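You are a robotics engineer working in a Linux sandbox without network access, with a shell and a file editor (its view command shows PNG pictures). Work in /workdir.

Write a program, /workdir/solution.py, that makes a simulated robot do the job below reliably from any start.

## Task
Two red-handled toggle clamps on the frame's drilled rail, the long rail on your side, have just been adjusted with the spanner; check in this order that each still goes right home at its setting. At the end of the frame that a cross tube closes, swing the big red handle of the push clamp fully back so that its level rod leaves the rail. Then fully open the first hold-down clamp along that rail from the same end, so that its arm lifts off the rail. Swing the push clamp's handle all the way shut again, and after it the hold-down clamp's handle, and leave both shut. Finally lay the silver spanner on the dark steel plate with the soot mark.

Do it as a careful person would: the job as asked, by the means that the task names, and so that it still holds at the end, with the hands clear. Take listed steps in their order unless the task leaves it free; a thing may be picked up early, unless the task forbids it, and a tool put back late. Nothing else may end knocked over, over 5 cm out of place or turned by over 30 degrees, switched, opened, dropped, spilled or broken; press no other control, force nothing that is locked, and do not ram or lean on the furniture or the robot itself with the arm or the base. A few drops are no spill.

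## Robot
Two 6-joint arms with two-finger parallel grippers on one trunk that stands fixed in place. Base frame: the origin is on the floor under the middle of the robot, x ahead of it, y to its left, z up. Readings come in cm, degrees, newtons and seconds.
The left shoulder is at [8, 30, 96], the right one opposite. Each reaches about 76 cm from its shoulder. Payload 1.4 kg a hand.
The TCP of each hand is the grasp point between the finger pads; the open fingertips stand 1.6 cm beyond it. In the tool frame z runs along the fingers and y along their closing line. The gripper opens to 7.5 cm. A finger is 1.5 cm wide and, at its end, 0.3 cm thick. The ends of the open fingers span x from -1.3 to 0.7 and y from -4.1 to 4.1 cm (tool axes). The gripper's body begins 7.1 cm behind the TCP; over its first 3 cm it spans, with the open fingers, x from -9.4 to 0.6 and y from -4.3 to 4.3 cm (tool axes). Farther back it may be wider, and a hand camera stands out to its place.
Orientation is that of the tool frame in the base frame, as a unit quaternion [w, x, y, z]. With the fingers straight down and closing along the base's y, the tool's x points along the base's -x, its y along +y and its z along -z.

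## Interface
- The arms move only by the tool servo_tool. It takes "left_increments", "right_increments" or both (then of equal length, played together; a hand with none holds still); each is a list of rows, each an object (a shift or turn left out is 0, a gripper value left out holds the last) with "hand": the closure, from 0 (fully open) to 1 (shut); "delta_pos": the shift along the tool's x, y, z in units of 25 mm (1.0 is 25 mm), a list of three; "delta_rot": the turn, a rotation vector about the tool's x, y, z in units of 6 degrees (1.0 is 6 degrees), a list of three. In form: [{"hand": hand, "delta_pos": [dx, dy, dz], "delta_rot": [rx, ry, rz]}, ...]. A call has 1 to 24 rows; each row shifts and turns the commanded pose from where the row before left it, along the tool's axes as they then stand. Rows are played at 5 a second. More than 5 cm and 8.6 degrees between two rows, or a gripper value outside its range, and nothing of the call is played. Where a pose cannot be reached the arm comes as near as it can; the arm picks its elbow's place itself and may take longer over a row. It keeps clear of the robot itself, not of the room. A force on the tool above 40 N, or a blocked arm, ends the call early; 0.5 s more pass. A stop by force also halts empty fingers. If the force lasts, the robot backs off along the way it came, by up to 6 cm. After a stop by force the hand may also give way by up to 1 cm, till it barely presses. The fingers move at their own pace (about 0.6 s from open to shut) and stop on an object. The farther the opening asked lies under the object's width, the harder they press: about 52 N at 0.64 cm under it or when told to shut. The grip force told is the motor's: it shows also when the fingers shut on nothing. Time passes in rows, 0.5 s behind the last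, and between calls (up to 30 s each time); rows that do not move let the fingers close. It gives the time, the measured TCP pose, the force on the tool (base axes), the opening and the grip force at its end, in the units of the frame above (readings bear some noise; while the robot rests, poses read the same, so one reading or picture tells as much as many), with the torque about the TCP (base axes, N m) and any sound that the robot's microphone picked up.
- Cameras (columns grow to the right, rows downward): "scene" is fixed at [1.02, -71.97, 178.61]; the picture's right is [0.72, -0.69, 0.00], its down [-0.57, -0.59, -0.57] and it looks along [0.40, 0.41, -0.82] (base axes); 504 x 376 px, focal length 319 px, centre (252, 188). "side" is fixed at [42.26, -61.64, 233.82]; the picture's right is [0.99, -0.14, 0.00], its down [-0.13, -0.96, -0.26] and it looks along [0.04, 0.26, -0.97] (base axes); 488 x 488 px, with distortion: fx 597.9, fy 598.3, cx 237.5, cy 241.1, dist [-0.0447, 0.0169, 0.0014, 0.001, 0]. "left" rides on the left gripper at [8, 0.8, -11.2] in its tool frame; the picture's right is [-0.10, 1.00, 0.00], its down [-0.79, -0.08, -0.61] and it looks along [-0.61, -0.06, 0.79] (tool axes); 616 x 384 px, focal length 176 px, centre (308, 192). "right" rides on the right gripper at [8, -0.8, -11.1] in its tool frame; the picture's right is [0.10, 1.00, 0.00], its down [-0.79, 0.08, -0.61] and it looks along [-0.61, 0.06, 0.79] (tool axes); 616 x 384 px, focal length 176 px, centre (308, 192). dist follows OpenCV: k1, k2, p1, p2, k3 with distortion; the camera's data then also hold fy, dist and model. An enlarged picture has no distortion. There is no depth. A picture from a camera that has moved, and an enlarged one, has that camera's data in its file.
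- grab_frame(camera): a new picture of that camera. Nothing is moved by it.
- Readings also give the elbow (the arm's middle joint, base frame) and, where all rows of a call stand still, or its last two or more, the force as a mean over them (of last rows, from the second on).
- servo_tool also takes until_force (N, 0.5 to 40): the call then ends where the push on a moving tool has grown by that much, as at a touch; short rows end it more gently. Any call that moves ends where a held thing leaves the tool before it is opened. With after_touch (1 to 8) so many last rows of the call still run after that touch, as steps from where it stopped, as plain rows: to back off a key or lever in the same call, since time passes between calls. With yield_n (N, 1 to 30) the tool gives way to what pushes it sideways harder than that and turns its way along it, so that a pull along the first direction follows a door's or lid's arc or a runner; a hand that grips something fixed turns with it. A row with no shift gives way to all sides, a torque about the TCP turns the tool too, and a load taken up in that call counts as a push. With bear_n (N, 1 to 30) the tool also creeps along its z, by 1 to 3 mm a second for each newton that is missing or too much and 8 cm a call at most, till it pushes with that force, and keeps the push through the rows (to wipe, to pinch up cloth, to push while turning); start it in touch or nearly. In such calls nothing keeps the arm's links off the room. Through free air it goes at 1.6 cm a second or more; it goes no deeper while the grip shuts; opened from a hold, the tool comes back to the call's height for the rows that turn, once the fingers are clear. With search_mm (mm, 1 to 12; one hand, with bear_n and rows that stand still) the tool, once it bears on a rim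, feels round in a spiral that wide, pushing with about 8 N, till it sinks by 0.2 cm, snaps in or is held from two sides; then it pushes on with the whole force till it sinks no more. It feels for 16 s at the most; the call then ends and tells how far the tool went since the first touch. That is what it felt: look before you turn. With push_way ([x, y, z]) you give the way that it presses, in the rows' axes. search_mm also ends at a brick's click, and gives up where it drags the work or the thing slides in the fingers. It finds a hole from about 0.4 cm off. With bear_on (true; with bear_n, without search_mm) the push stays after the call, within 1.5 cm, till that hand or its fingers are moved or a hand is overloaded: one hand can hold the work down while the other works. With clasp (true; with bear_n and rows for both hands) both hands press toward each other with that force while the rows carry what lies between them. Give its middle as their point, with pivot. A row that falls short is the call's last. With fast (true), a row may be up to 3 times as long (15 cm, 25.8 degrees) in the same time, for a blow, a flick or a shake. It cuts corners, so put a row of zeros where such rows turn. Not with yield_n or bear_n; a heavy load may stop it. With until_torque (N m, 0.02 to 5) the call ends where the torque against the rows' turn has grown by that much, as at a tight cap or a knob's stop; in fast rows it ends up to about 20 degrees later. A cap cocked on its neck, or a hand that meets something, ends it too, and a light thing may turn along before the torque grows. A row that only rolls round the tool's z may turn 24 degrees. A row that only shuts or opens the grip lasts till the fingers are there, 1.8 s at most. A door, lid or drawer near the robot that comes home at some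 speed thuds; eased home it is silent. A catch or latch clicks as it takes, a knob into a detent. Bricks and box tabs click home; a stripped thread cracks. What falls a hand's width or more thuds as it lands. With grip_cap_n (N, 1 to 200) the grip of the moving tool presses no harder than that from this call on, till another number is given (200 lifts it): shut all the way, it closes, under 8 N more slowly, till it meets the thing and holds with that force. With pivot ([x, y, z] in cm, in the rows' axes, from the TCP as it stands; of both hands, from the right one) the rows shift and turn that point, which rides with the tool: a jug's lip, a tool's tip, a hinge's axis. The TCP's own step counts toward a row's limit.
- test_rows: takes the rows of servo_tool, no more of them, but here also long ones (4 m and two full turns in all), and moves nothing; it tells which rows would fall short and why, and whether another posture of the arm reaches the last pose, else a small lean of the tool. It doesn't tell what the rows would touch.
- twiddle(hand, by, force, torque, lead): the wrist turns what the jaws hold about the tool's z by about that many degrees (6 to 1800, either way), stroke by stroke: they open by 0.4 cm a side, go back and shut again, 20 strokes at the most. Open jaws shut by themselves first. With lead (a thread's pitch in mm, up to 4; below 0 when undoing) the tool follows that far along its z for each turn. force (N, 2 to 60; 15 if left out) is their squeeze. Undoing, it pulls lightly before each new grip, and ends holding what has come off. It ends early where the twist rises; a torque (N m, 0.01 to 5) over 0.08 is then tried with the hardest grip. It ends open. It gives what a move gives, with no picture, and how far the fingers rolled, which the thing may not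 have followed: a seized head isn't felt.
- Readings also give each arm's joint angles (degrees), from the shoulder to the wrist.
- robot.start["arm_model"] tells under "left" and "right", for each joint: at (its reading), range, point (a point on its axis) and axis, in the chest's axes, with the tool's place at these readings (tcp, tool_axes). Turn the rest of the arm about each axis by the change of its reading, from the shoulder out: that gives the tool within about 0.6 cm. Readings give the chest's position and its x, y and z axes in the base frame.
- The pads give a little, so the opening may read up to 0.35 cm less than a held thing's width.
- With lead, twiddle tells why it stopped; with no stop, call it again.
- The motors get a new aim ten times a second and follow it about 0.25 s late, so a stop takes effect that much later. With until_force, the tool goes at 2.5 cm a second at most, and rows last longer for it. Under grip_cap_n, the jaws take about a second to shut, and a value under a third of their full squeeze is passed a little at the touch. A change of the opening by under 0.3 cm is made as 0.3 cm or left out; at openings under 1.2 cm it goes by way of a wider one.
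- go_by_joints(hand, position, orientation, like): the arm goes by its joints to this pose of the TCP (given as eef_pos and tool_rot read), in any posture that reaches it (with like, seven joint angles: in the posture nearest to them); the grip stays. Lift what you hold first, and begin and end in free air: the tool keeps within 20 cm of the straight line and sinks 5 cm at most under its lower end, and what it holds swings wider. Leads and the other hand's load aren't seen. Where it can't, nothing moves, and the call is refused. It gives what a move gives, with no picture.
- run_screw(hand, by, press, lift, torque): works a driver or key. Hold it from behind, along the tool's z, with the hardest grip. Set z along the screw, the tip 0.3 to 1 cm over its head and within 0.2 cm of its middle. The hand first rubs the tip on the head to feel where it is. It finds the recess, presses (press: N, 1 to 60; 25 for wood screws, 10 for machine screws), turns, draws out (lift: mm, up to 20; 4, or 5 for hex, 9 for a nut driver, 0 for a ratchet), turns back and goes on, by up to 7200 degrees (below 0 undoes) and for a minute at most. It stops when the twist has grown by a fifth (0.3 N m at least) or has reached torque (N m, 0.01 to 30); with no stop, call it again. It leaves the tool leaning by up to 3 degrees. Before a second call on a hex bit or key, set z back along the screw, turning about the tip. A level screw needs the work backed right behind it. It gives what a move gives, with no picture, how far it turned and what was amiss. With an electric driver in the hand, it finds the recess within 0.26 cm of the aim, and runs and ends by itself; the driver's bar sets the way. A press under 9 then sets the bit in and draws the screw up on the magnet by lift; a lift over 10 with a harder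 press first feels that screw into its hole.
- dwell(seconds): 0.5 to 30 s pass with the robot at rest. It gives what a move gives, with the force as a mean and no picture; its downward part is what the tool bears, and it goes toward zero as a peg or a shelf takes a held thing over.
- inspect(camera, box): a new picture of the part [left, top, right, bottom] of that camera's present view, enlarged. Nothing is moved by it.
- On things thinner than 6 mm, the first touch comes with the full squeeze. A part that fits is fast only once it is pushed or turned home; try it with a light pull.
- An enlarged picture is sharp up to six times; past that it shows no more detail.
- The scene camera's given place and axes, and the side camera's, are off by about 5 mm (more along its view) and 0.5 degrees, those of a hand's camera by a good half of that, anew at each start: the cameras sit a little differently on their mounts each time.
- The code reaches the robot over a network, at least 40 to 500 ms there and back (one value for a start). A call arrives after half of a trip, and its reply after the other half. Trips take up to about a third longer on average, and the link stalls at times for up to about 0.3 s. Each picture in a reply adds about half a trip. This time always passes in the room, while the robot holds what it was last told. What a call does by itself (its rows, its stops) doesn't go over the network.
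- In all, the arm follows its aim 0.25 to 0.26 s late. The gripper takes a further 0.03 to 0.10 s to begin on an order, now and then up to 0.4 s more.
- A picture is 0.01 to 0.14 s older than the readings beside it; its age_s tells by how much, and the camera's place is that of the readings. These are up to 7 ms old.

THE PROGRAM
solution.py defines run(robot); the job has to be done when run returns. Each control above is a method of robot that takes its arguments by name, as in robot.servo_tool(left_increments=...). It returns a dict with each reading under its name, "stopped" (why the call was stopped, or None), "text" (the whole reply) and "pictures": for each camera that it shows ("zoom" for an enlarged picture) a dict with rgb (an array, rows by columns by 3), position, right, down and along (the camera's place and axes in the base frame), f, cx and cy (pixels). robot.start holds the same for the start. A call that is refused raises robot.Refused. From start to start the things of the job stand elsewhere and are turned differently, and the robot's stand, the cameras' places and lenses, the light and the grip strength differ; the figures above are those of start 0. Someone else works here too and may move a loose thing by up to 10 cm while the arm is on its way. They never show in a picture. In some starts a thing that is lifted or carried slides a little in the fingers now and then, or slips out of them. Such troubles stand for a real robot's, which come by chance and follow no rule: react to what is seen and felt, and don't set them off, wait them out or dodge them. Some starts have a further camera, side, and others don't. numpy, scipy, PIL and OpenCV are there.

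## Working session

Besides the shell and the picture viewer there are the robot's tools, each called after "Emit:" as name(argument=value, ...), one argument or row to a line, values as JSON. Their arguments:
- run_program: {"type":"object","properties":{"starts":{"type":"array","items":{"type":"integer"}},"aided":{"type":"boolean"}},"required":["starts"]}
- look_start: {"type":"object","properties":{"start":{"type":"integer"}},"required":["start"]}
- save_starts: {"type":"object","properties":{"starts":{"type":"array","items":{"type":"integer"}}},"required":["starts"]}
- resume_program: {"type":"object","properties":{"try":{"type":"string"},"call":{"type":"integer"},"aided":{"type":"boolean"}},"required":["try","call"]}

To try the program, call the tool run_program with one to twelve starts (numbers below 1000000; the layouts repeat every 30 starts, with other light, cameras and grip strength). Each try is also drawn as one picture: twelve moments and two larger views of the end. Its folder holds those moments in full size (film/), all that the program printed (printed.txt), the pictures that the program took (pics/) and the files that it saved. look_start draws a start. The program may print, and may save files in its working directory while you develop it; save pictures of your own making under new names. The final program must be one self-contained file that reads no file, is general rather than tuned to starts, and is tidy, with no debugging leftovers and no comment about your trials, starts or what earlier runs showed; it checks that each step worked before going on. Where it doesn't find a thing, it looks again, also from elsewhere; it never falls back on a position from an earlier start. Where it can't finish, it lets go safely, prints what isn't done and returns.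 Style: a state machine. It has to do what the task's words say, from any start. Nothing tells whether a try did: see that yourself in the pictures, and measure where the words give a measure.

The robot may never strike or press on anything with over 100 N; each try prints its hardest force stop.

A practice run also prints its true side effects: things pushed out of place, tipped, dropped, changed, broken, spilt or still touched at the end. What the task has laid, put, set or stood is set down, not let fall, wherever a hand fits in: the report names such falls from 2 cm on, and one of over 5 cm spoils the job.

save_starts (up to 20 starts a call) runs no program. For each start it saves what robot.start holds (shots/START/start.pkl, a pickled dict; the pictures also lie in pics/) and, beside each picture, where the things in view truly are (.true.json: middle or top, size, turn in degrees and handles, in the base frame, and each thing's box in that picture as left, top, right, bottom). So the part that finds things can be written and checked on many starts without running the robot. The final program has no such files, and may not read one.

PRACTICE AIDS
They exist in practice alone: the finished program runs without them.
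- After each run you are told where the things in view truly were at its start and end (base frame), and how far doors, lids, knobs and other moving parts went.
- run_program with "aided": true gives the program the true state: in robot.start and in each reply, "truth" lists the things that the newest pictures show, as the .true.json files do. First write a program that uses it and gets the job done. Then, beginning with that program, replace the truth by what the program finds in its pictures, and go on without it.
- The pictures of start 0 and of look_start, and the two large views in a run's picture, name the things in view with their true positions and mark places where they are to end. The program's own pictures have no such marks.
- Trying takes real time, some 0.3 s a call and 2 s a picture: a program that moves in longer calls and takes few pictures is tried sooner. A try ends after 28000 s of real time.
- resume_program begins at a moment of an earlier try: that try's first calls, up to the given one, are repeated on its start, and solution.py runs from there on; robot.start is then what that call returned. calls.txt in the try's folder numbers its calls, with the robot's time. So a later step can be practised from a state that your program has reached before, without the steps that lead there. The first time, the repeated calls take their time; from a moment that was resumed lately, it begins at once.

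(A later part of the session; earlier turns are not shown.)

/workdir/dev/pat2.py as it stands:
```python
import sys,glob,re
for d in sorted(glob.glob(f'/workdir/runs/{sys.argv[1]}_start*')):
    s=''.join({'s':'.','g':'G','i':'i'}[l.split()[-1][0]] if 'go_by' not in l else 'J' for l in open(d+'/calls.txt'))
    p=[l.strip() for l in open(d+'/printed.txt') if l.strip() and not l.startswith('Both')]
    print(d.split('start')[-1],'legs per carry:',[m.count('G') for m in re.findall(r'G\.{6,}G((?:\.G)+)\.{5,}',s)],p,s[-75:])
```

View /workdir/runs/045_start276014/film.png

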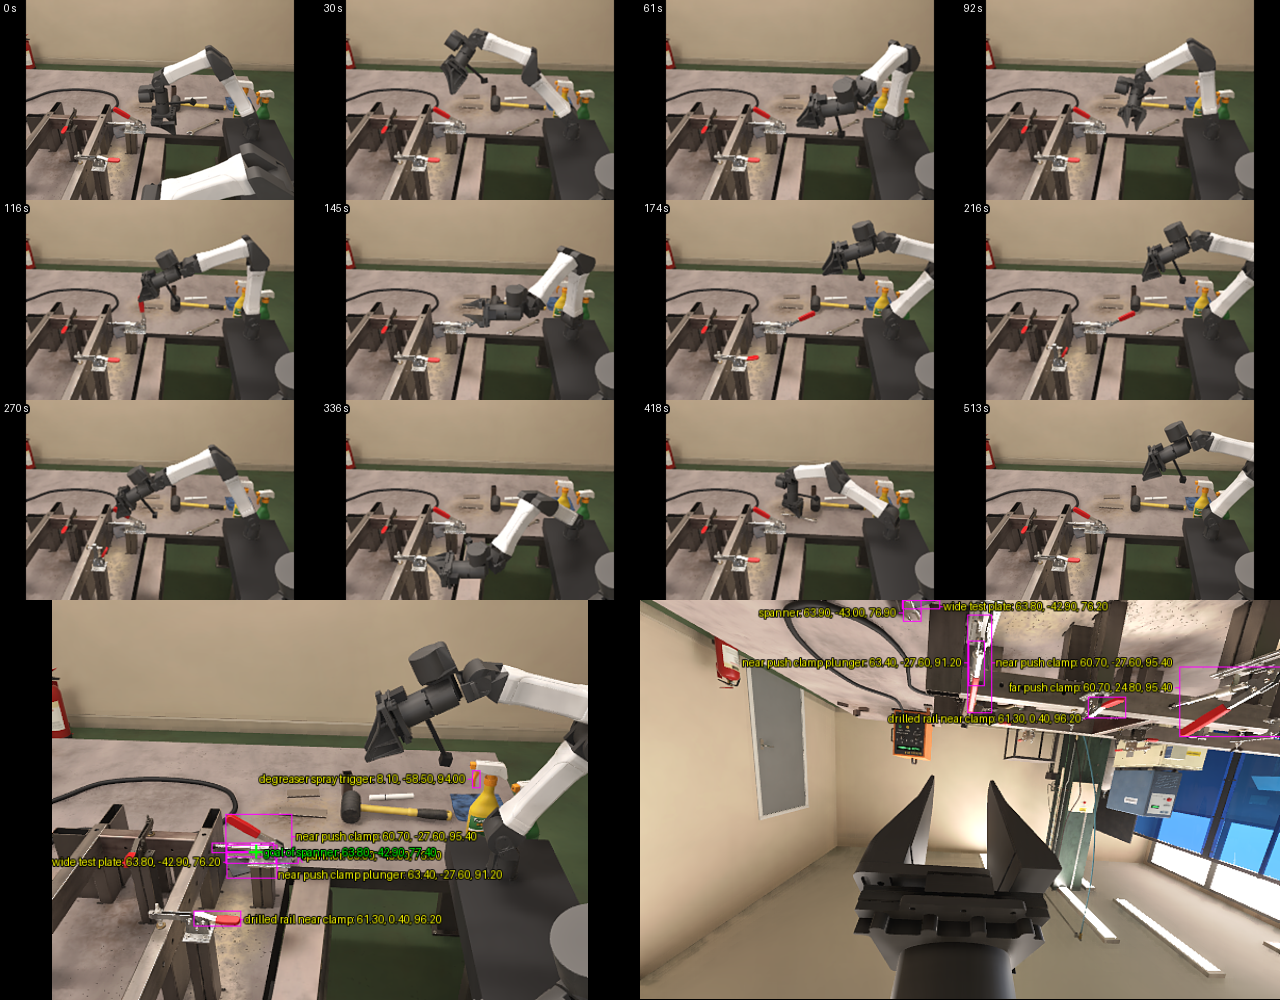

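Emit:
run_program(
  starts=[279017,282003,285026,288005,291029,294015,297019,300023,303027,306000],
)

```text
start 279017: the program ran to its end; ended at 413 s after 273 calls; force stops 0; side effects: none; picture: runs/046_start279017/film.png
truly, at the start (base frame, cm): near push clamp middle [55.7, -27.6, 95.4], turned to -0.0 degrees (shut 0.0, open 115.0); drilled rail near clamp middle [56.3, 0.4, 96.2], turned to -0.0 degrees (shut 0.0, open 62.0); spanner middle [22.9, -46.4, 76.5], turned -41.0 degrees; wide test plate middle [56.8, -42.2, 76.2], turned -7.0 degrees; far push clamp middle [55.7, 24.8, 95.4], turned to -0.0 degrees (shut 0.0, open 115.0); near push clamp plunger middle [58.4, -27.6, 91.2], slid to 0.04 (shut 0.0, open 3.0); far push clamp plunger middle [58.4, 24.8, 91.2], slid to 0.04 (shut 0.0, open 3.0); drilled rail far clamp middle [56.3, 50.6, 96.2], turned to -0.0 degrees (shut 0.0, open 62.0); drilled steel rail middle [66.6, 45.5, 91.0], turned 0.0 degrees; drilled rail far clamp bar middle [65.4, 50.6, 96.7], turned to 0.0 degrees (shut 0.0, open 90.0); rubber mallet middle [22.0, -66.0, 78.9], turned 0.0 degrees; long flat bar middle [49.0, -66.0, 76.3], turned -3.0 degrees; plain cross tube middle [78.6, 24.8, 91.0], turned 0.0 degrees; end tube clamp bar middle [78.0, -25.0, 96.2], turned to 0.0 degrees (shut 0.0, open 90.0); drilled rail near clamp bar middle [65.1, 0.4, 96.2], turned to 0.0 degrees (shut 0.0, open 90.0); cross tube clamp bar middle [78.8, 27.0, 96.2], turned to 0.0 degrees (shut 0.0, open 90.0)
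truly, at the end (base frame, cm): near push clamp middle [55.7, -27.6, 95.4], turned to -0.0 degrees (shut 0.0, open 115.0); drilled rail near clamp middle [56.3, 0.4, 96.2], turned to -0.0 degrees (shut 0.0, open 62.0); spanner middle [56.1, -41.8, 76.7], turned -118.0 degrees; wide test plate middle [56.8, -42.2, 76.2], turned -7.0 degrees; degreaser spray trigger middle [3.1, -58.5, 94.0], turned to -0.0 degrees (shut 0.0, open 20.0); drilled rail far clamp middle [56.3, 50.6, 96.2], turned to -0.0 degrees (shut 0.0, open 62.0); far push clamp middle [55.7, 24.8, 95.4], turned to -0.0 degrees (shut 0.0, open 115.0); anti-spatter spray trigger middle [-5.1, -48.0, 94.0], turned to -0.0 degrees (shut 0.0, open 20.0); rubber mallet middle [22.0, -66.0, 78.9], turned 0.0 degrees; drilled rail far clamp bar middle [65.4, 50.6, 96.7], turned to 0.0 degrees (shut 0.0, open 90.0); degreaser spray middle [0.0, -58.5, 87.2], turned -180.0 degrees; far push clamp plunger middle [58.4, 24.8, 91.2], slid to 0.04 (shut 0.0, open 3.0); tape measure middle [3.0, -48.0, 79.3], turned 30.0 degrees; drilled steel rail middle [66.6, 45.6, 91.0], turned 0.0 degrees
truly, parts that move: near push clamp turns from 0 (shut) to 115 (open) degrees: -0 at the start, -0 to 115 on the way, -0 at the end; drilled rail near clamp turns from 0 (shut) to 62 (open) degrees: -0 at the start, -0 to 62 on the way, -0 at the end; far push clamp turns from 0 (shut) to 115 (open) degrees: -0 at the start, -0 to -0 on the way, -0 at the end; near push clamp plunger slides from 0 (shut) to 30 (open) mm: 0.4 at the start, 0.4 to 30 on the way, 0.4 at the end; far push clamp plunger slides from 0 (shut) to 30 (open) mm: 0.4 at the start, 0.4 to 0.4 on the way, 0.4 at the end; drilled rail far clamp turns from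 0 (shut) to 62 (open) degrees: -0 at the start, -0 to -0 on the way, -0 at the end; drilled rail far clamp bar turns from 0 (shut) to 90 (open) degrees: 0 at the start, 0 to 0 on the way, 0 at the end; end tube clamp bar turns from 0 (shut) to 90 (open) degrees: 0 at the start, 0 to 0 on the way, 0 at the end
Both clamps were opened fully and are shut again; the spanner lies on the plate.

start 282003: the program ran to its end; ended at 415 s after 270 calls; force stops 0; side effects: none; picture: runs/046_start282003/film.png
truly, at the start (base frame, cm): near push clamp middle [60.7, -27.6, 95.4], turned to -0.0 degrees (shut 0.0, open 115.0); drilled rail near clamp middle [61.3, 0.4, 96.2], turned to -0.0 degrees (shut 0.0, open 62.0); spanner middle [29.8, -47.8, 76.3], turned -66.0 degrees; wide test plate middle [57.6, -52.6, 76.2], turned -91.0 degrees; far push clamp middle [60.7, 24.8, 95.4], turned to -0.0 degrees (shut 0.0, open 115.0); near push clamp plunger middle [63.4, -27.6, 91.2], slid to 0.04 (shut 0.0, open 3.0); far push clamp plunger middle [63.4, 24.8, 91.2], slid to 0.04 (shut 0.0, open 3.0); drilled rail far clamp middle [61.3, 50.6, 96.2], turned to -0.0 degrees (shut 0.0, open 62.0); drilled steel rail middle [71.6, 45.5, 91.0], turned 0.0 degrees; tape measure middle [8.0, -48.0, 79.3], turned 30.0 degrees; rubber mallet middle [27.0, -66.0, 78.9], turned 0.0 degrees; drilled rail far clamp bar middle [70.4, 50.6, 96.7], turned to 0.0 degrees (shut 0.0, open 90.0); long flat bar middle [54.0, -66.0, 76.3], turned -3.0 degrees; degreaser spray trigger middle [8.1, -58.5, 94.0], turned to -0.0 degrees (shut 0.0, open 20.0); drilled rail near clamp bar middle [70.1, 0.4, 96.2], turned to 0.0 degrees (shut 0.0, open 90.0); anti-spatter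 spray trigger middle [-0.1, -48.0, 94.0], turned to -0.0 degrees (shut 0.0, open 20.0)
truly, at the end (base frame, cm): near push clamp middle [60.7, -27.6, 95.4], turned to -0.0 degrees (shut 0.0, open 115.0); drilled rail near clamp middle [61.3, 0.4, 96.2], turned to -0.0 degrees (shut 0.0, open 62.0); spanner middle [57.5, -52.8, 76.9], turned -70.0 degrees; wide test plate middle [57.6, -52.6, 76.2], turned -91.0 degrees; degreaser spray trigger middle [8.1, -58.5, 94.0], turned to -0.0 degrees (shut 0.0, open 20.0); anti-spatter spray trigger middle [-0.1, -48.0, 94.0], turned to -0.0 degrees (shut 0.0, open 20.0); drilled rail far clamp middle [61.3, 50.6, 96.2], turned to -0.0 degrees (shut 0.0, open 62.0); far push clamp middle [60.7, 24.8, 95.4], turned to -0.0 degrees (shut 0.0, open 115.0); degreaser spray middle [5.0, -58.5, 87.2], turned -180.0 degrees; tape measure middle [8.0, -48.0, 79.3], turned 30.0 degrees; rubber mallet middle [27.0, -66.0, 78.9], turned 0.0 degrees; anti-spatter spray middle [-3.0, -49.0, 87.2], turned -160.0 degrees; drilled rail far clamp bar middle [70.4, 50.6, 96.7], turned to 0.0 degrees (shut 0.0, open 90.0); far push clamp plunger middle [63.4, 24.8, 91.2], slid to 0.04 (shut 0.0, open 3.0)
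truly, parts that move: near push clamp turns from 0 (shut) to 115 (open) degrees: -0 at the start, -0 to 115 on the way, -0 at the end; drilled rail near clamp turns from 0 (shut) to 62 (open) degrees: -0 at the start, -0 to 62 on the way, -0 at the end; far push clamp turns from 0 (shut) to 115 (open) degrees: -0 at the start, -0 to -0 on the way, -0 at the end; near push clamp plunger slides from 0 (shut) to 30 (open) mm: 0.4 at the start, 0.4 to 30 on the way, 0.4 at the end; far push clamp plunger slides from 0 (shut) to 30 (open) mm: 0.4 at the start, 0.4 to 0.4 on the way, 0.4 at the end; drilled rail far clamp turns from 0 (shut) to 62 (open) degrees: -0 at the start, -0 to -0 on the way, -0 at the end; drilled rail far clamp bar turns from 0 (shut) to 90 (open) degrees: 0 at the start, 0 to 0 on the way, 0 at the end; degreaser spray trigger turns from 0 (shut) to 20 (open) degrees: -0 at the start, -0 to -0 on the way, -0 at the end
Both clamps were opened fully and are shut again; the spanner lies on the plate.

start 285026: the program ran to its end; ended at 453 s after 308 calls; force stops 0; side effects: none; picture: runs/046_start285026/film.png
truly, at the start (base frame, cm): near push clamp middle [69.5, 9.3, 95.4], turned to -0.0 degrees (shut 0.0, open 115.0); drilled rail near clamp middle [50.1, 29.5, 96.2], turned to -0.0 degrees (shut 0.0, open 62.0); spanner middle [53.7, -35.7, 76.4], turned 127.0 degrees; wide test plate middle [75.0, -13.3, 76.2], turned -135.0 degrees; tape measure middle [46.7, -42.4, 79.3], turned 75.0 degrees; far push clamp middle [32.4, 46.3, 95.4], turned to -0.0 degrees (shut 0.0, open 115.0); far push clamp plunger middle [34.4, 48.2, 91.2], slid to 0.04 (shut 0.0, open 3.0); anti-spatter spray trigger middle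 [40.9, -48.1, 94.0], turned to -0.0 degrees (shut 0.0, open 20.0); anti-spatter spray middle [39.6, -50.9, 87.2], turned -115.0 degrees; degreaser spray trigger middle [54.1, -49.8, 94.0], turned to -0.0 degrees (shut 0.0, open 20.0); degreaser spray middle [52.0, -52.0, 87.2], turned -135.0 degrees; drilled rail near clamp bar middle [56.4, 35.7, 96.2], turned to 0.0 degrees (shut 0.0, open 90.0); plain cross tube middle [48.6, 62.5, 91.0], turned 45.0 degrees; cross tube clamp bar middle [47.2, 64.2, 96.2], turned to 0.0 degrees (shut 0.0, open 90.0); drilled steel rail middle [25.5, 68.7, 91.0], turned 45.0 degrees; drilled rail far clamp middle [14.6, 65.0, 96.2], turned to -0.0 degrees (shut 0.0, open 62.0)
truly, at the end (base frame, cm): near push clamp middle [69.5, 9.3, 95.4], turned to -0.0 degrees (shut 0.0, open 115.0); drilled rail near clamp middle [50.1, 29.5, 96.2], turned to -0.0 degrees (shut 0.0, open 62.0); spanner middle [75.2, -13.6, 76.9], turned -156.0 degrees; wide test plate middle [75.0, -13.3, 76.2], turned -135.0 degrees; far push clamp middle [32.4, 46.3, 95.4], turned to -0.0 degrees (shut 0.0, open 115.0); far push clamp plunger middle [34.4, 48.2, 91.2], slid to 0.04 (shut 0.0, open 3.0); anti-spatter spray trigger middle [40.9, -48.1, 94.0], turned to -0.0 degrees (shut 0.0, open 20.0); drilled rail far clamp middle [14.6, 65.0, 96.2], turned to -0.0 degrees (shut 0.0, open 62.0); cross tube clamp bar middle [47.2, 64.2, 96.2], turned to 0.0 degrees (shut 0.0, open 90.0); drilled rail near clamp bar middle [56.4, 35.7, 96.2], turned to 0.0 degrees (shut 0.0, open 90.0); degreaser spray trigger middle [54.1, -49.8, 94.0], turned to -0.0 degrees (shut 0.0, open 20.0); cross tube clamp middle [41.0, 70.4, 96.2], turned to -0.0 degrees (shut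 0.0, open 62.0); drilled rail far clamp bar middle [21.0, 71.4, 96.7], turned to 0.0 degrees (shut 0.0, open 90.0); drilled steel rail middle [25.5, 68.7, 91.0], turned 45.0 degrees; plain cross tube middle [48.6, 62.5, 91.0], turned 45.0 degrees; anti-spatter spray middle [39.6, -50.9, 87.2], turned -115.0 degrees
truly, parts that move: near push clamp turns from 0 (shut) to 115 (open) degrees: -0 at the start, -0 to 115 on the way, -0 at the end; drilled rail near clamp turns from 0 (shut) to 62 (open) degrees: -0 at the start, -0 to 62 on the way, -0 at the end; far push clamp turns from 0 (shut) to 115 (open) degrees: -0 at the start, -0 to -0 on the way, -0 at the end; far push clamp plunger slides from 0 (shut) to 30 (open) mm: 0.4 at the start, 0.4 to 0.4 on the way, 0.4 at the end; anti-spatter spray trigger turns from 0 (shut) to 20 (open) degrees: -0 at the start, -0 to -0 on the way, -0 at the end; degreaser spray trigger turns from 0 (shut) to 20 (open) degrees: -0 at the start, -0 to -0 on the way, -0 at the end; drilled rail near clamp bar turns from 0 (shut) to 90 (open) degrees: 0 at the start, 0 to 90 on the way, 0 at the end; cross tube clamp bar turns from 0 (shut) to 90 (open) degrees: 0 at the start, 0 to 0 on the way, 0 at the end
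Both clamps were opened fully and are shut again; the spanner lies on the plate.

start 288005: the program ran to its end; ended at 395 s after 258 calls; force stops 0; side effects: none; picture: runs/046_start288005/film.png
truly, at the start (base frame, cm): near push clamp middle [62.4, 9.3, 95.4], turned to -0.0 degrees (shut 0.0, open 115.0); drilled rail near clamp middle [43.0, 29.5, 96.2], turned to -0.0 degrees (shut 0.0, open 62.0); spanner middle [58.3, -22.3, 76.5], turned -119.0 degrees; wide test plate middle [75.0, -8.8, 76.2], turned 138.0 degrees; tape measure middle [39.6, -42.4, 79.3], turned 75.0 degrees; drilled rail near clamp bar middle [49.3, 35.7, 96.2], turned to 0.0 degrees (shut 0.0, open 90.0); anti-spatter spray trigger middle [33.8, -48.1, 94.0], turned to -0.0 degrees (shut 0.0, open 20.0); degreaser spray trigger middle [47.1, -49.8, 94.0], turned to -0.0 degrees (shut 0.0, open 20.0); anti-spatter spray middle [32.5, -50.9, 87.2], turned -115.0 degrees; degreaser spray middle [44.9, -52.0, 87.2], turned -135.0 degrees; near push clamp plunger middle [64.3, 11.2, 91.2], slid to 0.04 (shut 0.0, open 3.0); far push clamp middle [25.4, 46.3, 95.4], turned to -0.0 degrees (shut 0.0, open 115.0); far push clamp plunger middle [27.3, 48.2, 91.2], slid to 0.04 (shut 0.0, open 3.0); end tube clamp middle [70.1, 33.1, 96.2], turned to -0.0 degrees (shut 0.0, open 62.0); rubber mallet middle [65.8, -41.7, 78.9], turned 45.0 degrees; shop rag middle [53.0, -63.9, 76.3], its own corners [[53.5, -74.7, 76.3], [63.3, -63.6, 76.3], [52.5, -53.6, 76.6], [42.7, -64.6, 76.3]], 100% lying open
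truly, at the end (base frame, cm): near push clamp middle [62.4, 9.3, 95.4], turned to -0.0 degrees (shut 0.0, open 115.0); drilled rail near clamp middle [43.0, 29.5, 96.2], turned to -0.0 degrees (shut 0.0, open 62.0); spanner middle [74.3, -8.7, 76.7], turned -160.0 degrees; wide test plate middle [75.0, -8.8, 76.2], turned 139.0 degrees; far push clamp middle [25.4, 46.3, 95.4], turned to -0.0 degrees (shut 0.0, open 115.0); anti-spatter spray trigger middle [33.8, -48.1, 94.0], turned to -0.0 degrees (shut 0.0, open 20.0); far push clamp plunger middle [27.3, 48.2, 91.2], slid to 0.04 (shut 0.0, open 3.0); degreaser spray trigger middle [47.1, -49.8, 94.0], turned to -0.0 degrees (shut 0.0, open 20.0); drilled rail near clamp bar middle [49.3, 35.7, 96.2], turned to 0.0 degrees (shut 0.0, open 90.0); plain cross tube middle [41.6, 62.5, 91.0], turned 45.0 degrees; anti-spatter spray middle [32.5, -50.9, 87.2], turned -115.0 degrees; degreaser spray middle [44.9, -52.0, 87.2], turned -135.0 degrees; drilled steel rail middle [18.4, 68.7, 91.0], turned 45.0 degrees; tape measure middle [39.6, -42.4, 79.3], turned 75.0 degrees; part-welded steel frame middle [28.0, 78.2, 91.0], turned 45.0 degrees; plain rail near clamp bar middle [68.7, 55.0, 96.2], turned to 0.0 degrees (shut 0.0, open 90.0)
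truly, parts that move: near push clamp turns from 0 (shut) to 115 (open) degrees: -0 at the start, -0 to 115 on the way, -0 at the end; drilled rail near clamp turns from 0 (shut) to 62 (open) degrees: -0 at the start, -0 to 62 on the way, -0 at the end; drilled rail near clamp bar turns from 0 (shut) to 90 (open) degrees: 0 at the start, -0.1 to 90 on the way, 0 at the end; anti-spatter spray trigger turns from 0 (shut) to 20 (open) degrees: -0 at the start, -0 to -0 on the way, -0 at the end; degreaser spray trigger turns from 0 (shut) to 20 (open) degrees: -0 at the start, -0 to -0 on the way, -0 at the end; near push clamp plunger slides from 0 (shut) to 30 (open) mm: 0.4 at the start, 0.4 to 30 on the way, 0.4 at the end; far push clamp turns from 0 (shut) to 115 (open) degrees: -0 at the start, -0 to -0 on the way, -0 at the end; far push clamp plunger slides from 0 (shut) to 30 (open) mm: 0.4 at the start, 0.4 to 0.4 on the way, 0.4 at the end
Both clamps were opened fully and are shut again; the spanner lies on the plate.

start 291029: the program ran to its end; ended at 454 s after 318 calls; force stops 0; side effects: none; picture: runs/046_start291029/film.png
truly, at the start (base frame, cm): near push clamp middle [65.7, -32.6, 95.4], turned to -0.0 degrees (shut 0.0, open 115.0); drilled rail near clamp middle [66.3, -4.6, 96.2], turned to -0.0 degrees (shut 0.0, open 62.0); spanner middle [29.6, -55.3, 76.5], turned -148.0 degrees; wide test plate middle [67.1, -50.0, 76.2], turned 109.0 degrees; far push clamp middle [65.7, 19.8, 95.4], turned to -0.0 degrees (shut 0.0, open 115.0); near push clamp plunger middle [68.4, -32.6, 91.2], slid to 0.04 (shut 0.0, open 3.0); far push clamp plunger middle [68.4, 19.8, 91.2], slid to 0.04 (shut 0.0, open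 3.0); drilled rail far clamp middle [66.3, 45.6, 96.2], turned to -0.0 degrees (shut 0.0, open 62.0); tape measure middle [13.0, -53.0, 79.3], turned 30.0 degrees; drilled steel rail middle [76.6, 40.5, 91.0], turned 0.0 degrees; drilled rail far clamp bar middle [75.4, 45.6, 96.7], turned to 0.0 degrees (shut 0.0, open 90.0); anti-spatter spray trigger middle [4.9, -53.0, 94.0], turned to -0.0 degrees (shut 0.0, open 20.0); rubber mallet middle [32.0, -71.0, 78.9], turned 0.0 degrees; degreaser spray trigger middle [13.1, -63.5, 94.0], turned to -0.0 degrees (shut 0.0, open 20.0); drilled rail near clamp bar middle [75.1, -4.6, 96.2], turned to 0.0 degrees (shut 0.0, open 90.0)
truly, at the end (base frame, cm): near push clamp middle [65.7, -32.6, 95.4], turned to -0.0 degrees (shut 0.0, open 115.0); drilled rail near clamp middle [66.3, -4.6, 96.2], turned to -0.0 degrees (shut 0.0, open 62.0); spanner middle [66.3, -49.6, 76.8], turned 139.0 degrees; wide test plate middle [67.1, -50.0, 76.2], turned 109.0 degrees; degreaser spray trigger middle [13.1, -63.5, 94.0], turned to -0.0 degrees (shut 0.0, open 20.0); anti-spatter spray trigger middle [4.9, -53.0, 94.0], turned to -0.0 degrees (shut 0.0, open 20.0); drilled rail far clamp middle [66.3, 45.6, 96.2], turned to -0.0 degrees (shut 0.0, open 62.0); tape measure middle [13.0, -53.0, 79.3], turned 30.0 degrees; degreaser spray middle [10.0, -63.5, 87.2], turned -180.0 degrees; anti-spatter spray middle [2.0, -54.0, 87.2], turned -160.0 degrees
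truly, parts that move: near push clamp turns from 0 (shut) to 115 (open) degrees: -0 at the start, -0 to 115 on the way, -0 at the end; drilled rail near clamp turns from 0 (shut) to 62 (open) degrees: -0 at the start, -0 to 62 on the way, -0 at the end; far push clamp turns from 0 (shut) to 115 (open) degrees: -0 at the start, -0 to -0 on the way, -0 at the end; near push clamp plunger slides from 0 (shut) to 30 (open) mm: 0.4 at the start, 0.4 to 30 on the way, 0.4 at the end; far push clamp plunger slides from 0 (shut) to 30 (open) mm: 0.4 at the start, 0.4 to 0.4 on the way, 0.4 at the end; drilled rail far clamp turns from 0 (shut) to 62 (open) degrees: -0 at the start, -0 to -0 on the way, -0 at the end; drilled rail far clamp bar turns from 0 (shut) to 90 (open) degrees: 0 at the start, 0 to 0 on the way, 0 at the end; anti-spatter spray trigger turns from 0 (shut) to 20 (open) degrees: -0 at the start, -0 to -0 on the way, -0 at the end
Both clamps were opened fully and are shut again; the spanner lies on the plate.

start 294015: the program ran to its end; ended at 399 s after 276 calls; force stops 0; side effects: none; picture: runs/046_start294015/film.png
truly, at the start (base frame, cm): near push clamp middle [60.7, -27.6, 95.4], turned to -0.0 degrees (shut 0.0, open 115.0); drilled rail near clamp middle [61.3, 0.4, 96.2], turned to -0.0 degrees (shut 0.0, open 62.0); spanner middle [26.8, -45.3, 76.5], turned -151.0 degrees; wide test plate middle [62.5, -54.9, 76.2], turned -159.0 degrees; far push clamp middle [60.7, 24.8, 95.4], turned to -0.0 degrees (shut 0.0, open 115.0); near push clamp plunger middle [63.4, -27.6, 91.2], slid to 0.04 (shut 0.0, open 3.0); far push clamp plunger middle [63.4, 24.8, 91.2], slid to 0.04 (shut 0.0, open 3.0);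 drilled rail far clamp middle [61.3, 50.6, 96.2], turned to -0.0 degrees (shut 0.0, open 62.0); drilled steel rail middle [71.6, 45.5, 91.0], turned 0.0 degrees; rubber mallet middle [27.0, -66.0, 78.9], turned 0.0 degrees; tape measure middle [8.0, -48.0, 79.3], turned 30.0 degrees; drilled rail far clamp bar middle [70.4, 50.6, 96.7], turned to 0.0 degrees (shut 0.0, open 90.0); long flat bar middle [54.0, -66.0, 76.3], turned -3.0 degrees; degreaser spray trigger middle [8.1, -58.5, 94.0], turned to -0.0 degrees (shut 0.0, open 20.0); drilled rail near clamp bar middle [70.1, 0.4, 96.2], turned to 0.0 degrees (shut 0.0, open 90.0); anti-spatter spray trigger middle [-0.1, -48.0, 94.0], turned to -0.0 degrees (shut 0.0, open 20.0)
truly, at the end (base frame, cm): near push clamp middle [60.7, -27.6, 95.4], turned to -0.0 degrees (shut 0.0, open 115.0); drilled rail near clamp middle [61.3, 0.4, 96.2], turned to -0.0 degrees (shut 0.0, open 62.0); spanner middle [61.7, -55.3, 76.7], turned 160.0 degrees; wide test plate middle [62.5, -54.9, 76.2], turned -159.0 degrees; degreaser spray trigger middle [8.1, -58.5, 94.0], turned to -0.0 degrees (shut 0.0, open 20.0); anti-spatter spray trigger middle [-0.1, -48.0, 94.0], turned to -0.0 degrees (shut 0.0, open 20.0); drilled rail far clamp middle [61.3, 50.6, 96.2], turned to -0.0 degrees (shut 0.0, open 62.0); degreaser spray middle [5.0, -58.5, 87.2], turned -180.0 degrees; tape measure middle [8.0, -48.0, 79.3], turned 30.0 degrees; rubber mallet middle [27.0, -66.0, 78.9], turned 0.0 degrees; far push clamp middle [60.7, 24.8, 95.4], turned to -0.0 degrees (shut 0.0, open 115.0); anti-spatter spray middle [-3.0, -49.0, 87.2], turned -160.0 degrees
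truly, parts that move: near push clamp turns from 0 (shut) to 115 (open) degrees: -0 at the start, -0 to 115 on the way, -0 at the end; drilled rail near clamp turns from 0 (shut) to 62 (open) degrees: -0 at the start, -0 to 62 on the way, -0 at the end; far push clamp turns from 0 (shut) to 115 (open) degrees: -0 at the start, -0 to -0 on the way, -0 at the end; near push clamp plunger slides from 0 (shut) to 30 (open) mm: 0.4 at the start, 0.4 to 30 on the way, 0.4 at the end; far push clamp plunger slides from 0 (shut) to 30 (open) mm: 0.4 at the start, 0.4 to 0.4 on the way, 0.4 at the end; drilled rail far clamp turns from 0 (shut) to 62 (open) degrees: -0 at the start, -0 to -0 on the way, -0 at the end; drilled rail far clamp bar turns from 0 (shut) to 90 (open) degrees: 0 at the start, 0 to 0 on the way, 0 at the end; degreaser spray trigger turns from 0 (shut) to 20 (open) degrees: -0 at the start, -0 to -0 on the way, -0 at the end
Both clamps were opened fully and are shut again; the spanner lies on the plate.

start 297019: the program ran to its end; ended at 498 s after 274 calls; force stops 0; side effects: none; picture: runs/046_start297019/film.png
truly, at the start (base frame, cm): near push clamp middle [60.7, -27.6, 95.4], turned to -0.0 degrees (shut 0.0, open 115.0); drilled rail near clamp middle [61.3, 0.4, 96.2], turned to -0.0 degrees (shut 0.0, open 62.0); spanner middle [27.9, -45.1, 76.5], turned -5.0 degrees; wide test plate middle [50.6, -54.2, 76.2], turned -96.0 degrees; far push clamp middle [60.7, 24.8, 95.4], turned to -0.0 degrees (shut 0.0, open 115.0); near push clamp plunger middle [63.4, -27.6, 91.2], slid to 0.04 (shut 0.0, open 3.0); far push clamp plunger middle [63.4, 24.8, 91.2], slid to 0.04 (shut 0.0, open 3.0); drilled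 rail far clamp middle [61.3, 50.6, 96.2], turned to -0.0 degrees (shut 0.0, open 62.0); drilled steel rail middle [71.6, 45.5, 91.0], turned 0.0 degrees; rubber mallet middle [27.0, -66.0, 78.9], turned 0.0 degrees; tape measure middle [8.0, -48.0, 79.3], turned 30.0 degrees; drilled rail far clamp bar middle [70.4, 50.6, 96.7], turned to 0.0 degrees (shut 0.0, open 90.0); long flat bar middle [54.0, -66.0, 76.3], turned -3.0 degrees; degreaser spray trigger middle [8.1, -58.5, 94.0], turned to -0.0 degrees (shut 0.0, open 20.0); drilled rail near clamp bar middle [70.1, 0.4, 96.2], turned to 0.0 degrees (shut 0.0, open 90.0); anti-spatter spray trigger middle [-0.1, -48.0, 94.0], turned to -0.0 degrees (shut 0.0, open 20.0)
truly, at the end (base frame, cm): near push clamp middle [60.7, -27.6, 95.4], turned to -0.0 degrees (shut 0.0, open 115.0); drilled rail near clamp middle [61.3, 0.4, 96.2], turned to -0.0 degrees (shut 0.0, open 62.0); spanner middle [50.7, -53.7, 76.9], turned 75.0 degrees; wide test plate middle [50.6, -54.2, 76.2], turned -97.0 degrees; degreaser spray trigger middle [8.1, -58.5, 94.0], turned to -0.0 degrees (shut 0.0, open 20.0); anti-spatter spray trigger middle [-0.1, -48.0, 94.0], turned to -0.0 degrees (shut 0.0, open 20.0); degreaser spray middle [5.0, -58.5, 87.2], turned -180.0 degrees; drilled rail far clamp middle [61.3, 50.6, 96.2], turned to -0.0 degrees (shut 0.0, open 62.0); tape measure middle [8.0, -48.0, 79.3], turned 30.0 degrees; rubber mallet middle [27.0, -66.0, 78.9], turned 0.0 degrees; anti-spatter spray middle [-3.0, -49.0, 87.2], turned -160.0 degrees; far push clamp middle [60.7, 24.8, 95.4], turned to -0.0 degrees (shut 0.0, open 115.0)
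truly, parts that move: near push clamp turns from 0 (shut) to 115 (open) degrees: -0 at the start, -0 to 115 on the way, -0 at the end; drilled rail near clamp turns from 0 (shut) to 62 (open) degrees: -0 at the start, -0 to 62 on the way, -0 at the end; far push clamp turns from 0 (shut) to 115 (open) degrees: -0 at the start, -0 to -0 on the way, -0 at the end; near push clamp plunger slides from 0 (shut) to 30 (open) mm: 0.4 at the start, 0.4 to 30 on the way, 0.4 at the end; far push clamp plunger slides from 0 (shut) to 30 (open) mm: 0.4 at the start, 0.4 to 0.4 on the way, 0.4 at the end; drilled rail far clamp turns from 0 (shut) to 62 (open) degrees: -0 at the start, -0 to -0 on the way, -0 at the end; drilled rail far clamp bar turns from 0 (shut) to 90 (open) degrees: 0 at the start, 0 to 0 on the way, 0 at the end; degreaser spray trigger turns from 0 (shut) to 20 (open) degrees: -0 at the start, -0 to -0 on the way, -0 at the end
Both clamps were opened fully and are shut again; the spanner lies on the plate.

start 300023: the program ran to its end; ended at 405 s after 276 calls; force stops 0; side effects: none; picture: runs/046_start300023/film.png
truly, at the start (base frame, cm): near push clamp middle [65.7, -27.6, 95.4], turned to -0.0 degrees (shut 0.0, open 115.0); drilled rail near clamp middle [66.3, 0.4, 96.2], turned to -0.0 degrees (shut 0.0, open 62.0); spanner middle [28.2, -48.2, 76.3], turned -107.0 degrees; wide test plate middle [70.2, -49.9, 76.2], turned 77.0 degrees; far push clamp middle [65.7, 24.8, 95.4], turned to -0.0 degrees (shut 0.0, open 115.0); far push clamp plunger middle [68.4, 24.8, 91.2], slid to 0.04 (shut 0.0, open 3.0); near push clamp plunger middle [68.4, -27.6, 91.2], slid to 0.04 (shut 0.0, open 3.0); tape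 measure middle [13.0, -48.0, 79.3], turned 30.0 degrees; drilled rail far clamp middle [66.3, 50.6, 96.2], turned to -0.0 degrees (shut 0.0, open 62.0); rubber mallet middle [32.0, -66.0, 78.9], turned 0.0 degrees; degreaser spray trigger middle [13.1, -58.5, 94.0], turned to -0.0 degrees (shut 0.0, open 20.0); anti-spatter spray trigger middle [4.9, -48.0, 94.0], turned to -0.0 degrees (shut 0.0, open 20.0); drilled steel rail middle [76.6, 45.5, 91.0], turned 0.0 degrees; degreaser spray middle [10.0, -58.5, 87.2], turned -180.0 degrees; drilled rail far clamp bar middle [75.4, 50.6, 96.7], turned to 0.0 degrees (shut 0.0, open 90.0); long flat bar middle [59.0, -66.0, 76.3], turned -3.0 degrees
truly, at the end (base frame, cm): near push clamp middle [65.7, -27.6, 95.4], turned to -0.0 degrees (shut 0.0, open 115.0); drilled rail near clamp middle [66.3, 0.4, 96.2], turned to -0.0 degrees (shut 0.0, open 62.0); spanner middle [70.2, -49.7, 76.7], turned -20.0 degrees; wide test plate middle [70.2, -50.0, 76.2], turned 78.0 degrees; degreaser spray trigger middle [13.1, -58.5, 94.0], turned to -0.0 degrees (shut 0.0, open 20.0); anti-spatter spray trigger middle [4.9, -48.0, 94.0], turned to -0.0 degrees (shut 0.0, open 20.0); degreaser spray middle [10.0, -58.5, 87.2], turned -180.0 degrees; tape measure middle [13.0, -48.0, 79.3], turned 30.0 degrees; drilled rail far clamp middle [66.3, 50.6, 96.2], turned to -0.0 degrees (shut 0.0, open 62.0); anti-spatter spray middle [2.0, -49.0, 87.2], turned -160.0 degrees; rubber mallet middle [32.0, -66.0, 78.9], turned 0.0 degrees; far push clamp middle [65.7, 24.8, 95.4], turned to -0.0 degrees (shut 0.0, open 115.0)
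truly, parts that move: near push clamp turns from 0 (shut) to 115 (open) degrees: -0 at the start, -0 to 115 on the way, -0 at the end; drilled rail near clamp turns from 0 (shut) to 62 (open) degrees: -0 at the start, -0 to 62 on the way, -0 at the end; far push clamp turns from 0 (shut) to 115 (open) degrees: -0 at the start, -0 to -0 on the way, -0 at the end; far push clamp plunger slides from 0 (shut) to 30 (open) mm: 0.4 at the start, 0.4 to 0.4 on the way, 0.4 at the end; near push clamp plunger slides from 0 (shut) to 30 (open) mm: 0.4 at the start, 0.4 to 30 on the way, 0.4 at the end; drilled rail far clamp turns from 0 (shut) to 62 (open) degrees: -0 at the start, -0 to -0 on the way, -0 at the end; degreaser spray trigger turns from 0 (shut) to 20 (open) degrees: -0 at the start, -0 to -0 on the way, -0 at the end; anti-spatter spray trigger turns from 0 (shut) to 20 (open) degrees: -0 at the start, -0 to -0 on the way, -0 at the end
Both clamps were opened fully and are shut again; the spanner lies on the plate.

start 303027: the program ran to its end; ended at 464 s after 273 calls; force stops 0; side effects: none; picture: runs/046_start303027/film.png
truly, at the start (base frame, cm): near push clamp middle [65.7, -27.6, 95.4], turned to -0.0 degrees (shut 0.0, open 115.0); drilled rail near clamp middle [66.3, 0.4, 96.2], turned to -0.0 degrees (shut 0.0, open 62.0); spanner middle [28.7, -48.2, 76.4], turned 108.0 degrees; wide test plate middle [62.7, -51.4, 76.2], turned -9.0 degrees; far push clamp middle [65.7, 24.8, 95.4], turned to -0.0 degrees (shut 0.0, open 115.0); near push clamp plunger middle [68.4, -27.6, 91.2], slid to 0.04 (shut 0.0, open 3.0); far push clamp plunger middle [68.4, 24.8, 91.2], slid to 0.04 (shut 0.0, open 3.0); tape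 measure middle [13.0, -48.0, 79.3], turned 30.0 degrees; drilled rail far clamp middle [66.3, 50.6, 96.2], turned to -0.0 degrees (shut 0.0, open 62.0); rubber mallet middle [32.0, -66.0, 78.9], turned 0.0 degrees; degreaser spray trigger middle [13.1, -58.5, 94.0], turned to -0.0 degrees (shut 0.0, open 20.0); anti-spatter spray trigger middle [4.9, -48.0, 94.0], turned to -0.0 degrees (shut 0.0, open 20.0); drilled steel rail middle [76.6, 45.5, 91.0], turned 0.0 degrees; degreaser spray middle [10.0, -58.5, 87.2], turned -180.0 degrees; drilled rail far clamp bar middle [75.4, 50.6, 96.7], turned to 0.0 degrees (shut 0.0, open 90.0); long flat bar middle [59.0, -66.0, 76.3], turned -3.0 degrees
truly, at the end (base frame, cm): near push clamp middle [65.7, -27.6, 95.4], turned to -0.0 degrees (shut 0.0, open 115.0); drilled rail near clamp middle [66.3, 0.4, 96.2], turned to -0.0 degrees (shut 0.0, open 62.0); spanner middle [62.2, -51.1, 76.8], turned 161.0 degrees; wide test plate middle [62.7, -51.4, 76.2], turned -9.0 degrees; degreaser spray trigger middle [13.1, -58.5, 94.0], turned to -0.0 degrees (shut 0.0, open 20.0); anti-spatter spray trigger middle [4.9, -48.0, 94.0], turned to -0.0 degrees (shut 0.0, open 20.0); tape measure middle [13.0, -48.0, 79.3], turned 30.0 degrees; drilled rail far clamp middle [66.3, 50.6, 96.2], turned to -0.0 degrees (shut 0.0, open 62.0); near push clamp plunger middle [68.4, -27.6, 91.2], slid to 0.04 (shut 0.0, open 3.0); degreaser spray middle [10.0, -58.5, 87.2], turned -180.0 degrees
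truly, parts that move: near push clamp turns from 0 (shut) to 115 (open) degrees: -0 at the start, -0 to 115 on the way, -0 at the end; drilled rail near clamp turns from 0 (shut) to 62 (open) degrees: -0 at the start, -0 to 62 on the way, -0 at the end; far push clamp turns from 0 (shut) to 115 (open) degrees: -0 at the start, -0 to -0 on the way, -0 at the end; near push clamp plunger slides from 0 (shut) to 30 (open) mm: 0.4 at the start, 0.4 to 30 on the way, 0.4 at the end; far push clamp plunger slides from 0 (shut) to 30 (open) mm: 0.4 at the start, 0.4 to 0.4 on the way, 0.4 at the end; drilled rail far clamp turns from 0 (shut) to 62 (open) degrees: -0 at the start, -0 to -0 on the way, -0 at the end; degreaser spray trigger turns from 0 (shut) to 20 (open) degrees: -0 at the start, -0 to -0 on the way, -0 at the end; anti-spatter spray trigger turns from 0 (shut) to 20 (open) degrees: -0 at the start, -0 to -0 on the way, -0 at the end
Both clamps were opened fully and are shut again; the spanner lies on the plate.

start 306000: the program ran to its end; ended at 511 s after 282 calls; force stops 0; side effects: none; picture: runs/046_start306000/film.png
truly, at the start (base frame, cm): near push clamp middle [65.7, -32.6, 95.4], turned to -0.0 degrees (shut 0.0, open 115.0); drilled rail near clamp middle [66.3, -4.6, 96.2], turned to -0.0 degrees (shut 0.0, open 62.0); spanner middle [22.7, -53.3, 76.4], turned 79.0 degrees; wide test plate middle [67.5, -46.3, 76.2], turned -32.0 degrees; far push clamp middle [65.7, 19.8, 95.4], turned to -0.0 degrees (shut 0.0, open 115.0); near push clamp plunger middle [68.4, -32.6, 91.2], slid to 0.04 (shut 0.0, open 3.0); far push clamp plunger middle [68.4, 19.8, 91.2], slid to 0.04 (shut 0.0, open 3.0);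 drilled rail far clamp middle [66.3, 45.6, 96.2], turned to -0.0 degrees (shut 0.0, open 62.0); tape measure middle [13.0, -53.0, 79.3], turned 30.0 degrees; drilled steel rail middle [76.6, 40.5, 91.0], turned 0.0 degrees; drilled rail far clamp bar middle [75.4, 45.6, 96.7], turned to 0.0 degrees (shut 0.0, open 90.0); anti-spatter spray trigger middle [4.9, -53.0, 94.0], turned to -0.0 degrees (shut 0.0, open 20.0); rubber mallet middle [32.0, -71.0, 78.9], turned 0.0 degrees; drilled rail near clamp bar middle [75.1, -4.6, 96.2], turned to 0.0 degrees (shut 0.0, open 90.0)
truly, at the end (base frame, cm): near push clamp middle [65.7, -32.6, 95.4], turned to -0.0 degrees (shut 0.0, open 115.0); drilled rail near clamp middle [66.3, -4.6, 96.2], turned to -0.0 degrees (shut 0.0, open 62.0); spanner middle [66.9, -47.0, 76.7], turned 146.0 degrees; wide test plate middle [67.5, -46.3, 76.2], turned -32.0 degrees; anti-spatter spray trigger middle [4.9, -53.0, 94.0], turned to -0.0 degrees (shut 0.0, open 20.0); tape measure middle [13.0, -53.0, 79.3], turned 30.0 degrees; drilled rail far clamp middle [66.3, 45.6, 96.2], turned to -0.0 degrees (shut 0.0, open 62.0); degreaser spray middle [10.0, -63.5, 87.2], turned -180.0 degrees; anti-spatter spray middle [2.0, -54.0, 87.2], turned -160.0 degrees
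truly, parts that move: near push clamp turns from 0 (shut) to 115 (open) degrees: -0 at the start, -0 to 115 on the way, -0 at the end; drilled rail near clamp turns from 0 (shut) to 62 (open) degrees: -0 at the start, -0 to 62 on the way, -0 at the end; far push clamp turns from 0 (shut) to 115 (open) degrees: -0 at the start, -0 to -0 on the way, -0 at the end; near push clamp plunger slides from 0 (shut) to 30 (open) mm: 0.4 at the start, 0.4 to 30 on the way, 0.4 at the end; far push clamp plunger slides from 0 (shut) to 30 (open) mm: 0.4 at the start, 0.4 to 0.4 on the way, 0.4 at the end; drilled rail far clamp turns from 0 (shut) to 62 (open) degrees: -0 at the start, -0 to -0 on the way, -0 at the end; drilled rail far clamp bar turns from 0 (shut) to 90 (open) degrees: 0 at the start, 0 to 0 on the way, 0 at the end; anti-spatter spray trigger turns from 0 (shut) to 20 (open) degrees: -0 at the start, -0 to -0 on the way, -0 at the end
Both clamps were opened fully and are shut again; the spanner lies on the plate.
```

```bash
cd /workdir/dev; cmp final_045.py ../solution.py && echo same; python3 pat2.py 046 | cut -c1-160; sed -n '/^def swing/,/^$/p;/^def lever_over/,/^$/p' ../solution.py | head -40
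```

```text
same
279017 legs per carry: [11] [] .....iiii..Giii.Gi..G.........G.G.G.G.G.G.G.G.G.G.G.G..............Gi.Gi...
282003 legs per carry: [8] [] ...........iiii..Giii.Gi...G..........G.G.G.G.G.G.G.G.G.............Gi.Gi..
285026 legs per carry: [11] [] ...iiii..Giii.Gi...G.........G.G.G.G.G.G.G.G.G.G.G.G...............Gi.Gi...
288005 legs per carry: [7] [] ............iiii..Giii.Gi..G.........G.G.G.G.G.G.G.G...............Gi.Gi...
291029 legs per carry: [6, 7] [] G.G.G.G.G.............Gi..Gi...G.........G.G.G.G.G.G.G.G............Gi.Gi..
294015 legs per carry: [11] [] .....iiii..Giii..Gi..G.........G.G.G.G.G.G.G.G.G.G.G.G..............Gi.Gi..
297019 legs per carry: [10] [] ......iiii..Giii.Gi..G..........G.G.G.G.G.G.G.G.G.G.G..............Gi.Gi...
300023 legs per carry: [14] [] iii.Gi.ii..Gi....G.........G.G.G.G.G.G.G.G.G.G.G.G.G.G.G............Gi.Gi..
303027 legs per carry: [10] [] .......iiii.Giii..Gi...G..........G.G.G.G.G.G.G.G.G.G.G.............Gi.Gi..
306000 legs per carry: [12] [] i..Gi..ii..Gi....G..........G.G.G.G.G.G.G.G.G.G.G.G.G...............Gi.Gi..
def lever_over(arm, stroke, jig, force):
    """Turns the clasped grip through the clamp's stiff part while the hand pushes the same way."""
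    sense = np.sign(stroke.end - stroke.start)
    offset = gap(arm.pose, jig @ stroke.tool(stroke.start))
    for share in (0.25, 0.5, 0.75, 1):
        angle = stroke.start + share * (stroke.end - stroke.start)
        pose = nudged(jig @ stroke.tool(angle), offset)
        way = origin(jig @ stroke.tool(angle + sense)) - origin(jig @ stroke.tool(angle))
        aim = arm.model.pushing(pose, min(1.5 * share, 1) * force * way / norm(way))
        if not arm.play([aim] * 3, pace=2) or arm.opening < stroke.width() / 2:
            return

def swing(arm, stroke, jig, most):
    """Leads the held grip along its arc, pushing harder where it lags; tells whether it came to a stand."""
    sense = np.sign(stroke.end - stroke.start)
    offset = gap(arm.pose, jig @ stroke.tool(stroke.start))
    hinge = origin(jig @ pose_of(stroke.clamp.hinge)) + offset[:3]
    axis = jig[:3, Y] * stroke.clamp.sense * sense
    angle, force, step, stalls = stroke.start, 1.0, 8, 0
    for _ in range(45):
        spoke = np.cross(axis, np.cross(origin(arm.pose) - hinge, axis))
        way = np.cross(axis, spoke) / norm(spoke)
        lead = np.clip(angle + sense * step, -step, stroke.clamp.travel + np.degrees(OVERRUN / norm(spoke)))
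        pose = nudged(jig @ stroke.tool(lead), offset)
        if not arm.play([arm.model.pushing(pose, force * way)] * 2, pace=2):
            most -= 1
        now = origin(arm.pose) - hinge
        gain = np.degrees(np.arctan2(now @ way, now @ spoke / norm(spoke)))
        angle += sense * gain
        stalls = stalls + 1 if force >= most and gain < 1.5 else 0
        if stalls == 2 or sense * (angle - stroke.end) > 20 or arm.opening < stroke.width() / 2:
            break
        force = np.clip(force + 2 * (1 - gain / step), 0, most)
    return stalls == 2
```

```bash
cd /workdir/dev; python3 - <<'E'
import glob,re,cv2,numpy as np
rows=[]
for d in ('045_start249021','045_start276014','046_start291029'):
    d='/workdir/runs/'+d
    s=''.join({'s':'.','g':'G','i':'i'}[l.split()[-1][0]] for l in open(d+'/calls.txt'))
    pics=[p for p in sorted(glob.glob(d+'/pics/*')) if p.endswith(('.png','.jpg')) and not p.split('/')[-1].startswith('000')]
    m=re.search(r'G\.{6,}(G(?:\.G)+)\.{5,}',s)
    idx=lambda k:len(s[:k].replace('.',''))
    print(len(pics),len(s.replace('.','')),m.span(1))
    a,b=pics[idx(m.start(1))],pics[idx(m.end(1)-1)]; print(a,b)
    rows.append(np.hstack([cv2.resize(cv2.imread(p),(616,384)) for p in (a,b)]))
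cv2.imwrite('/workdir/v/regrips.png',np.vstack(rows))
E
```

```text
70 70 (232, 237)
/workdir/runs/045_start249021/pics/270_right.png /workdir/runs/045_start249021/pics/274_right.png
74 74 (231, 248)
/workdir/runs/045_start276014/pics/270_right.png /workdir/runs/045_start276014/pics/286_right.png
73 73 (239, 252)
/workdir/runs/046_start291029/pics/276_right.png /workdir/runs/046_start291029/pics/289_right.png
```

View /workdir/v/regrips.png

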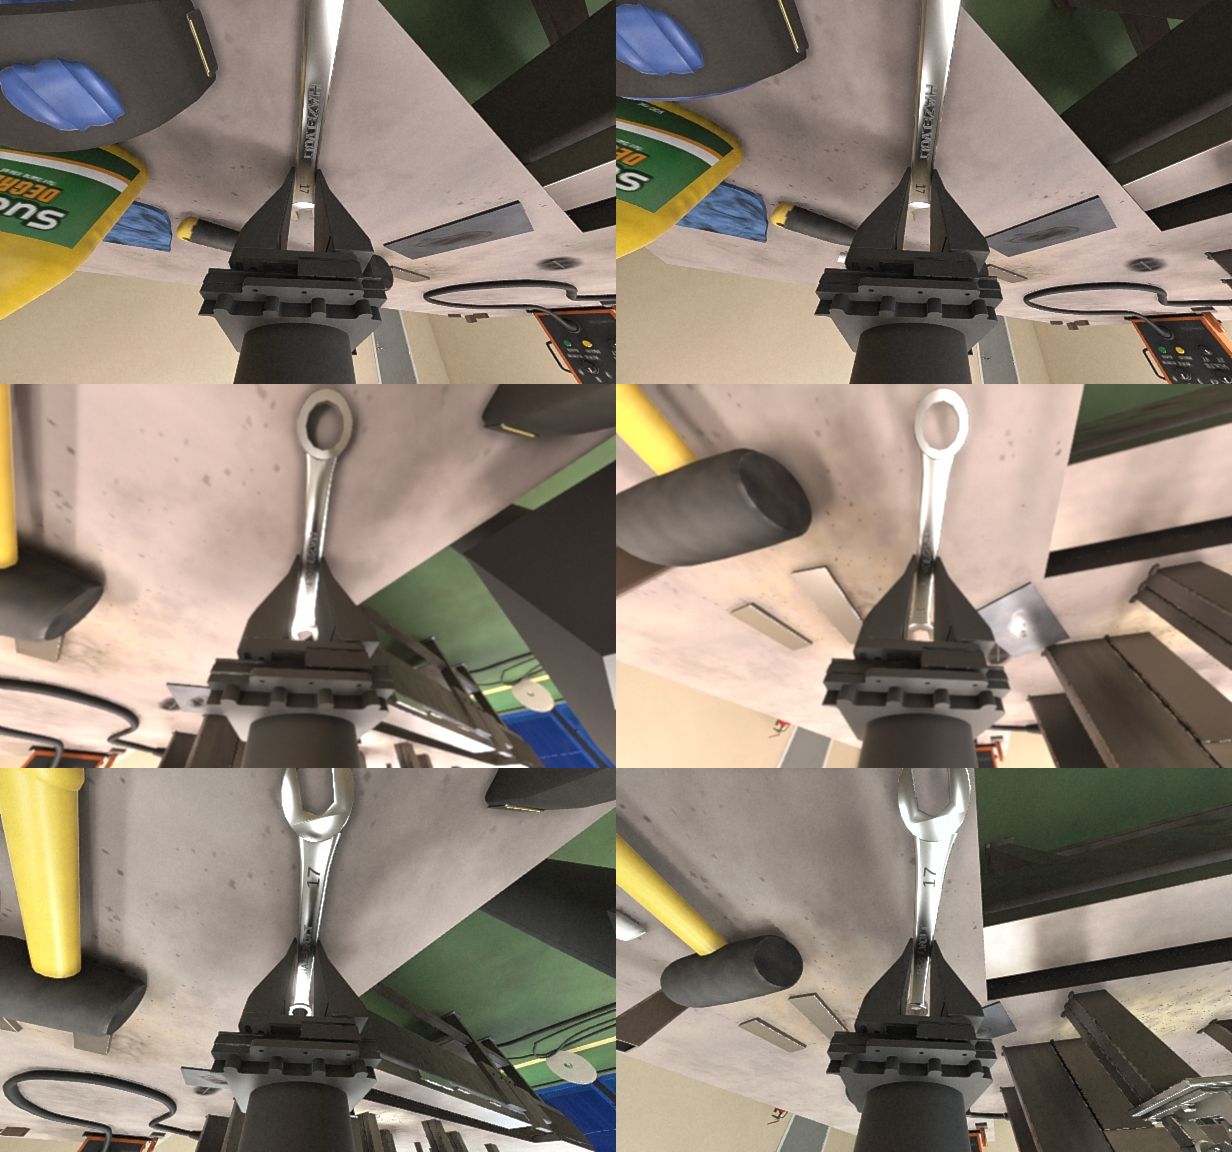

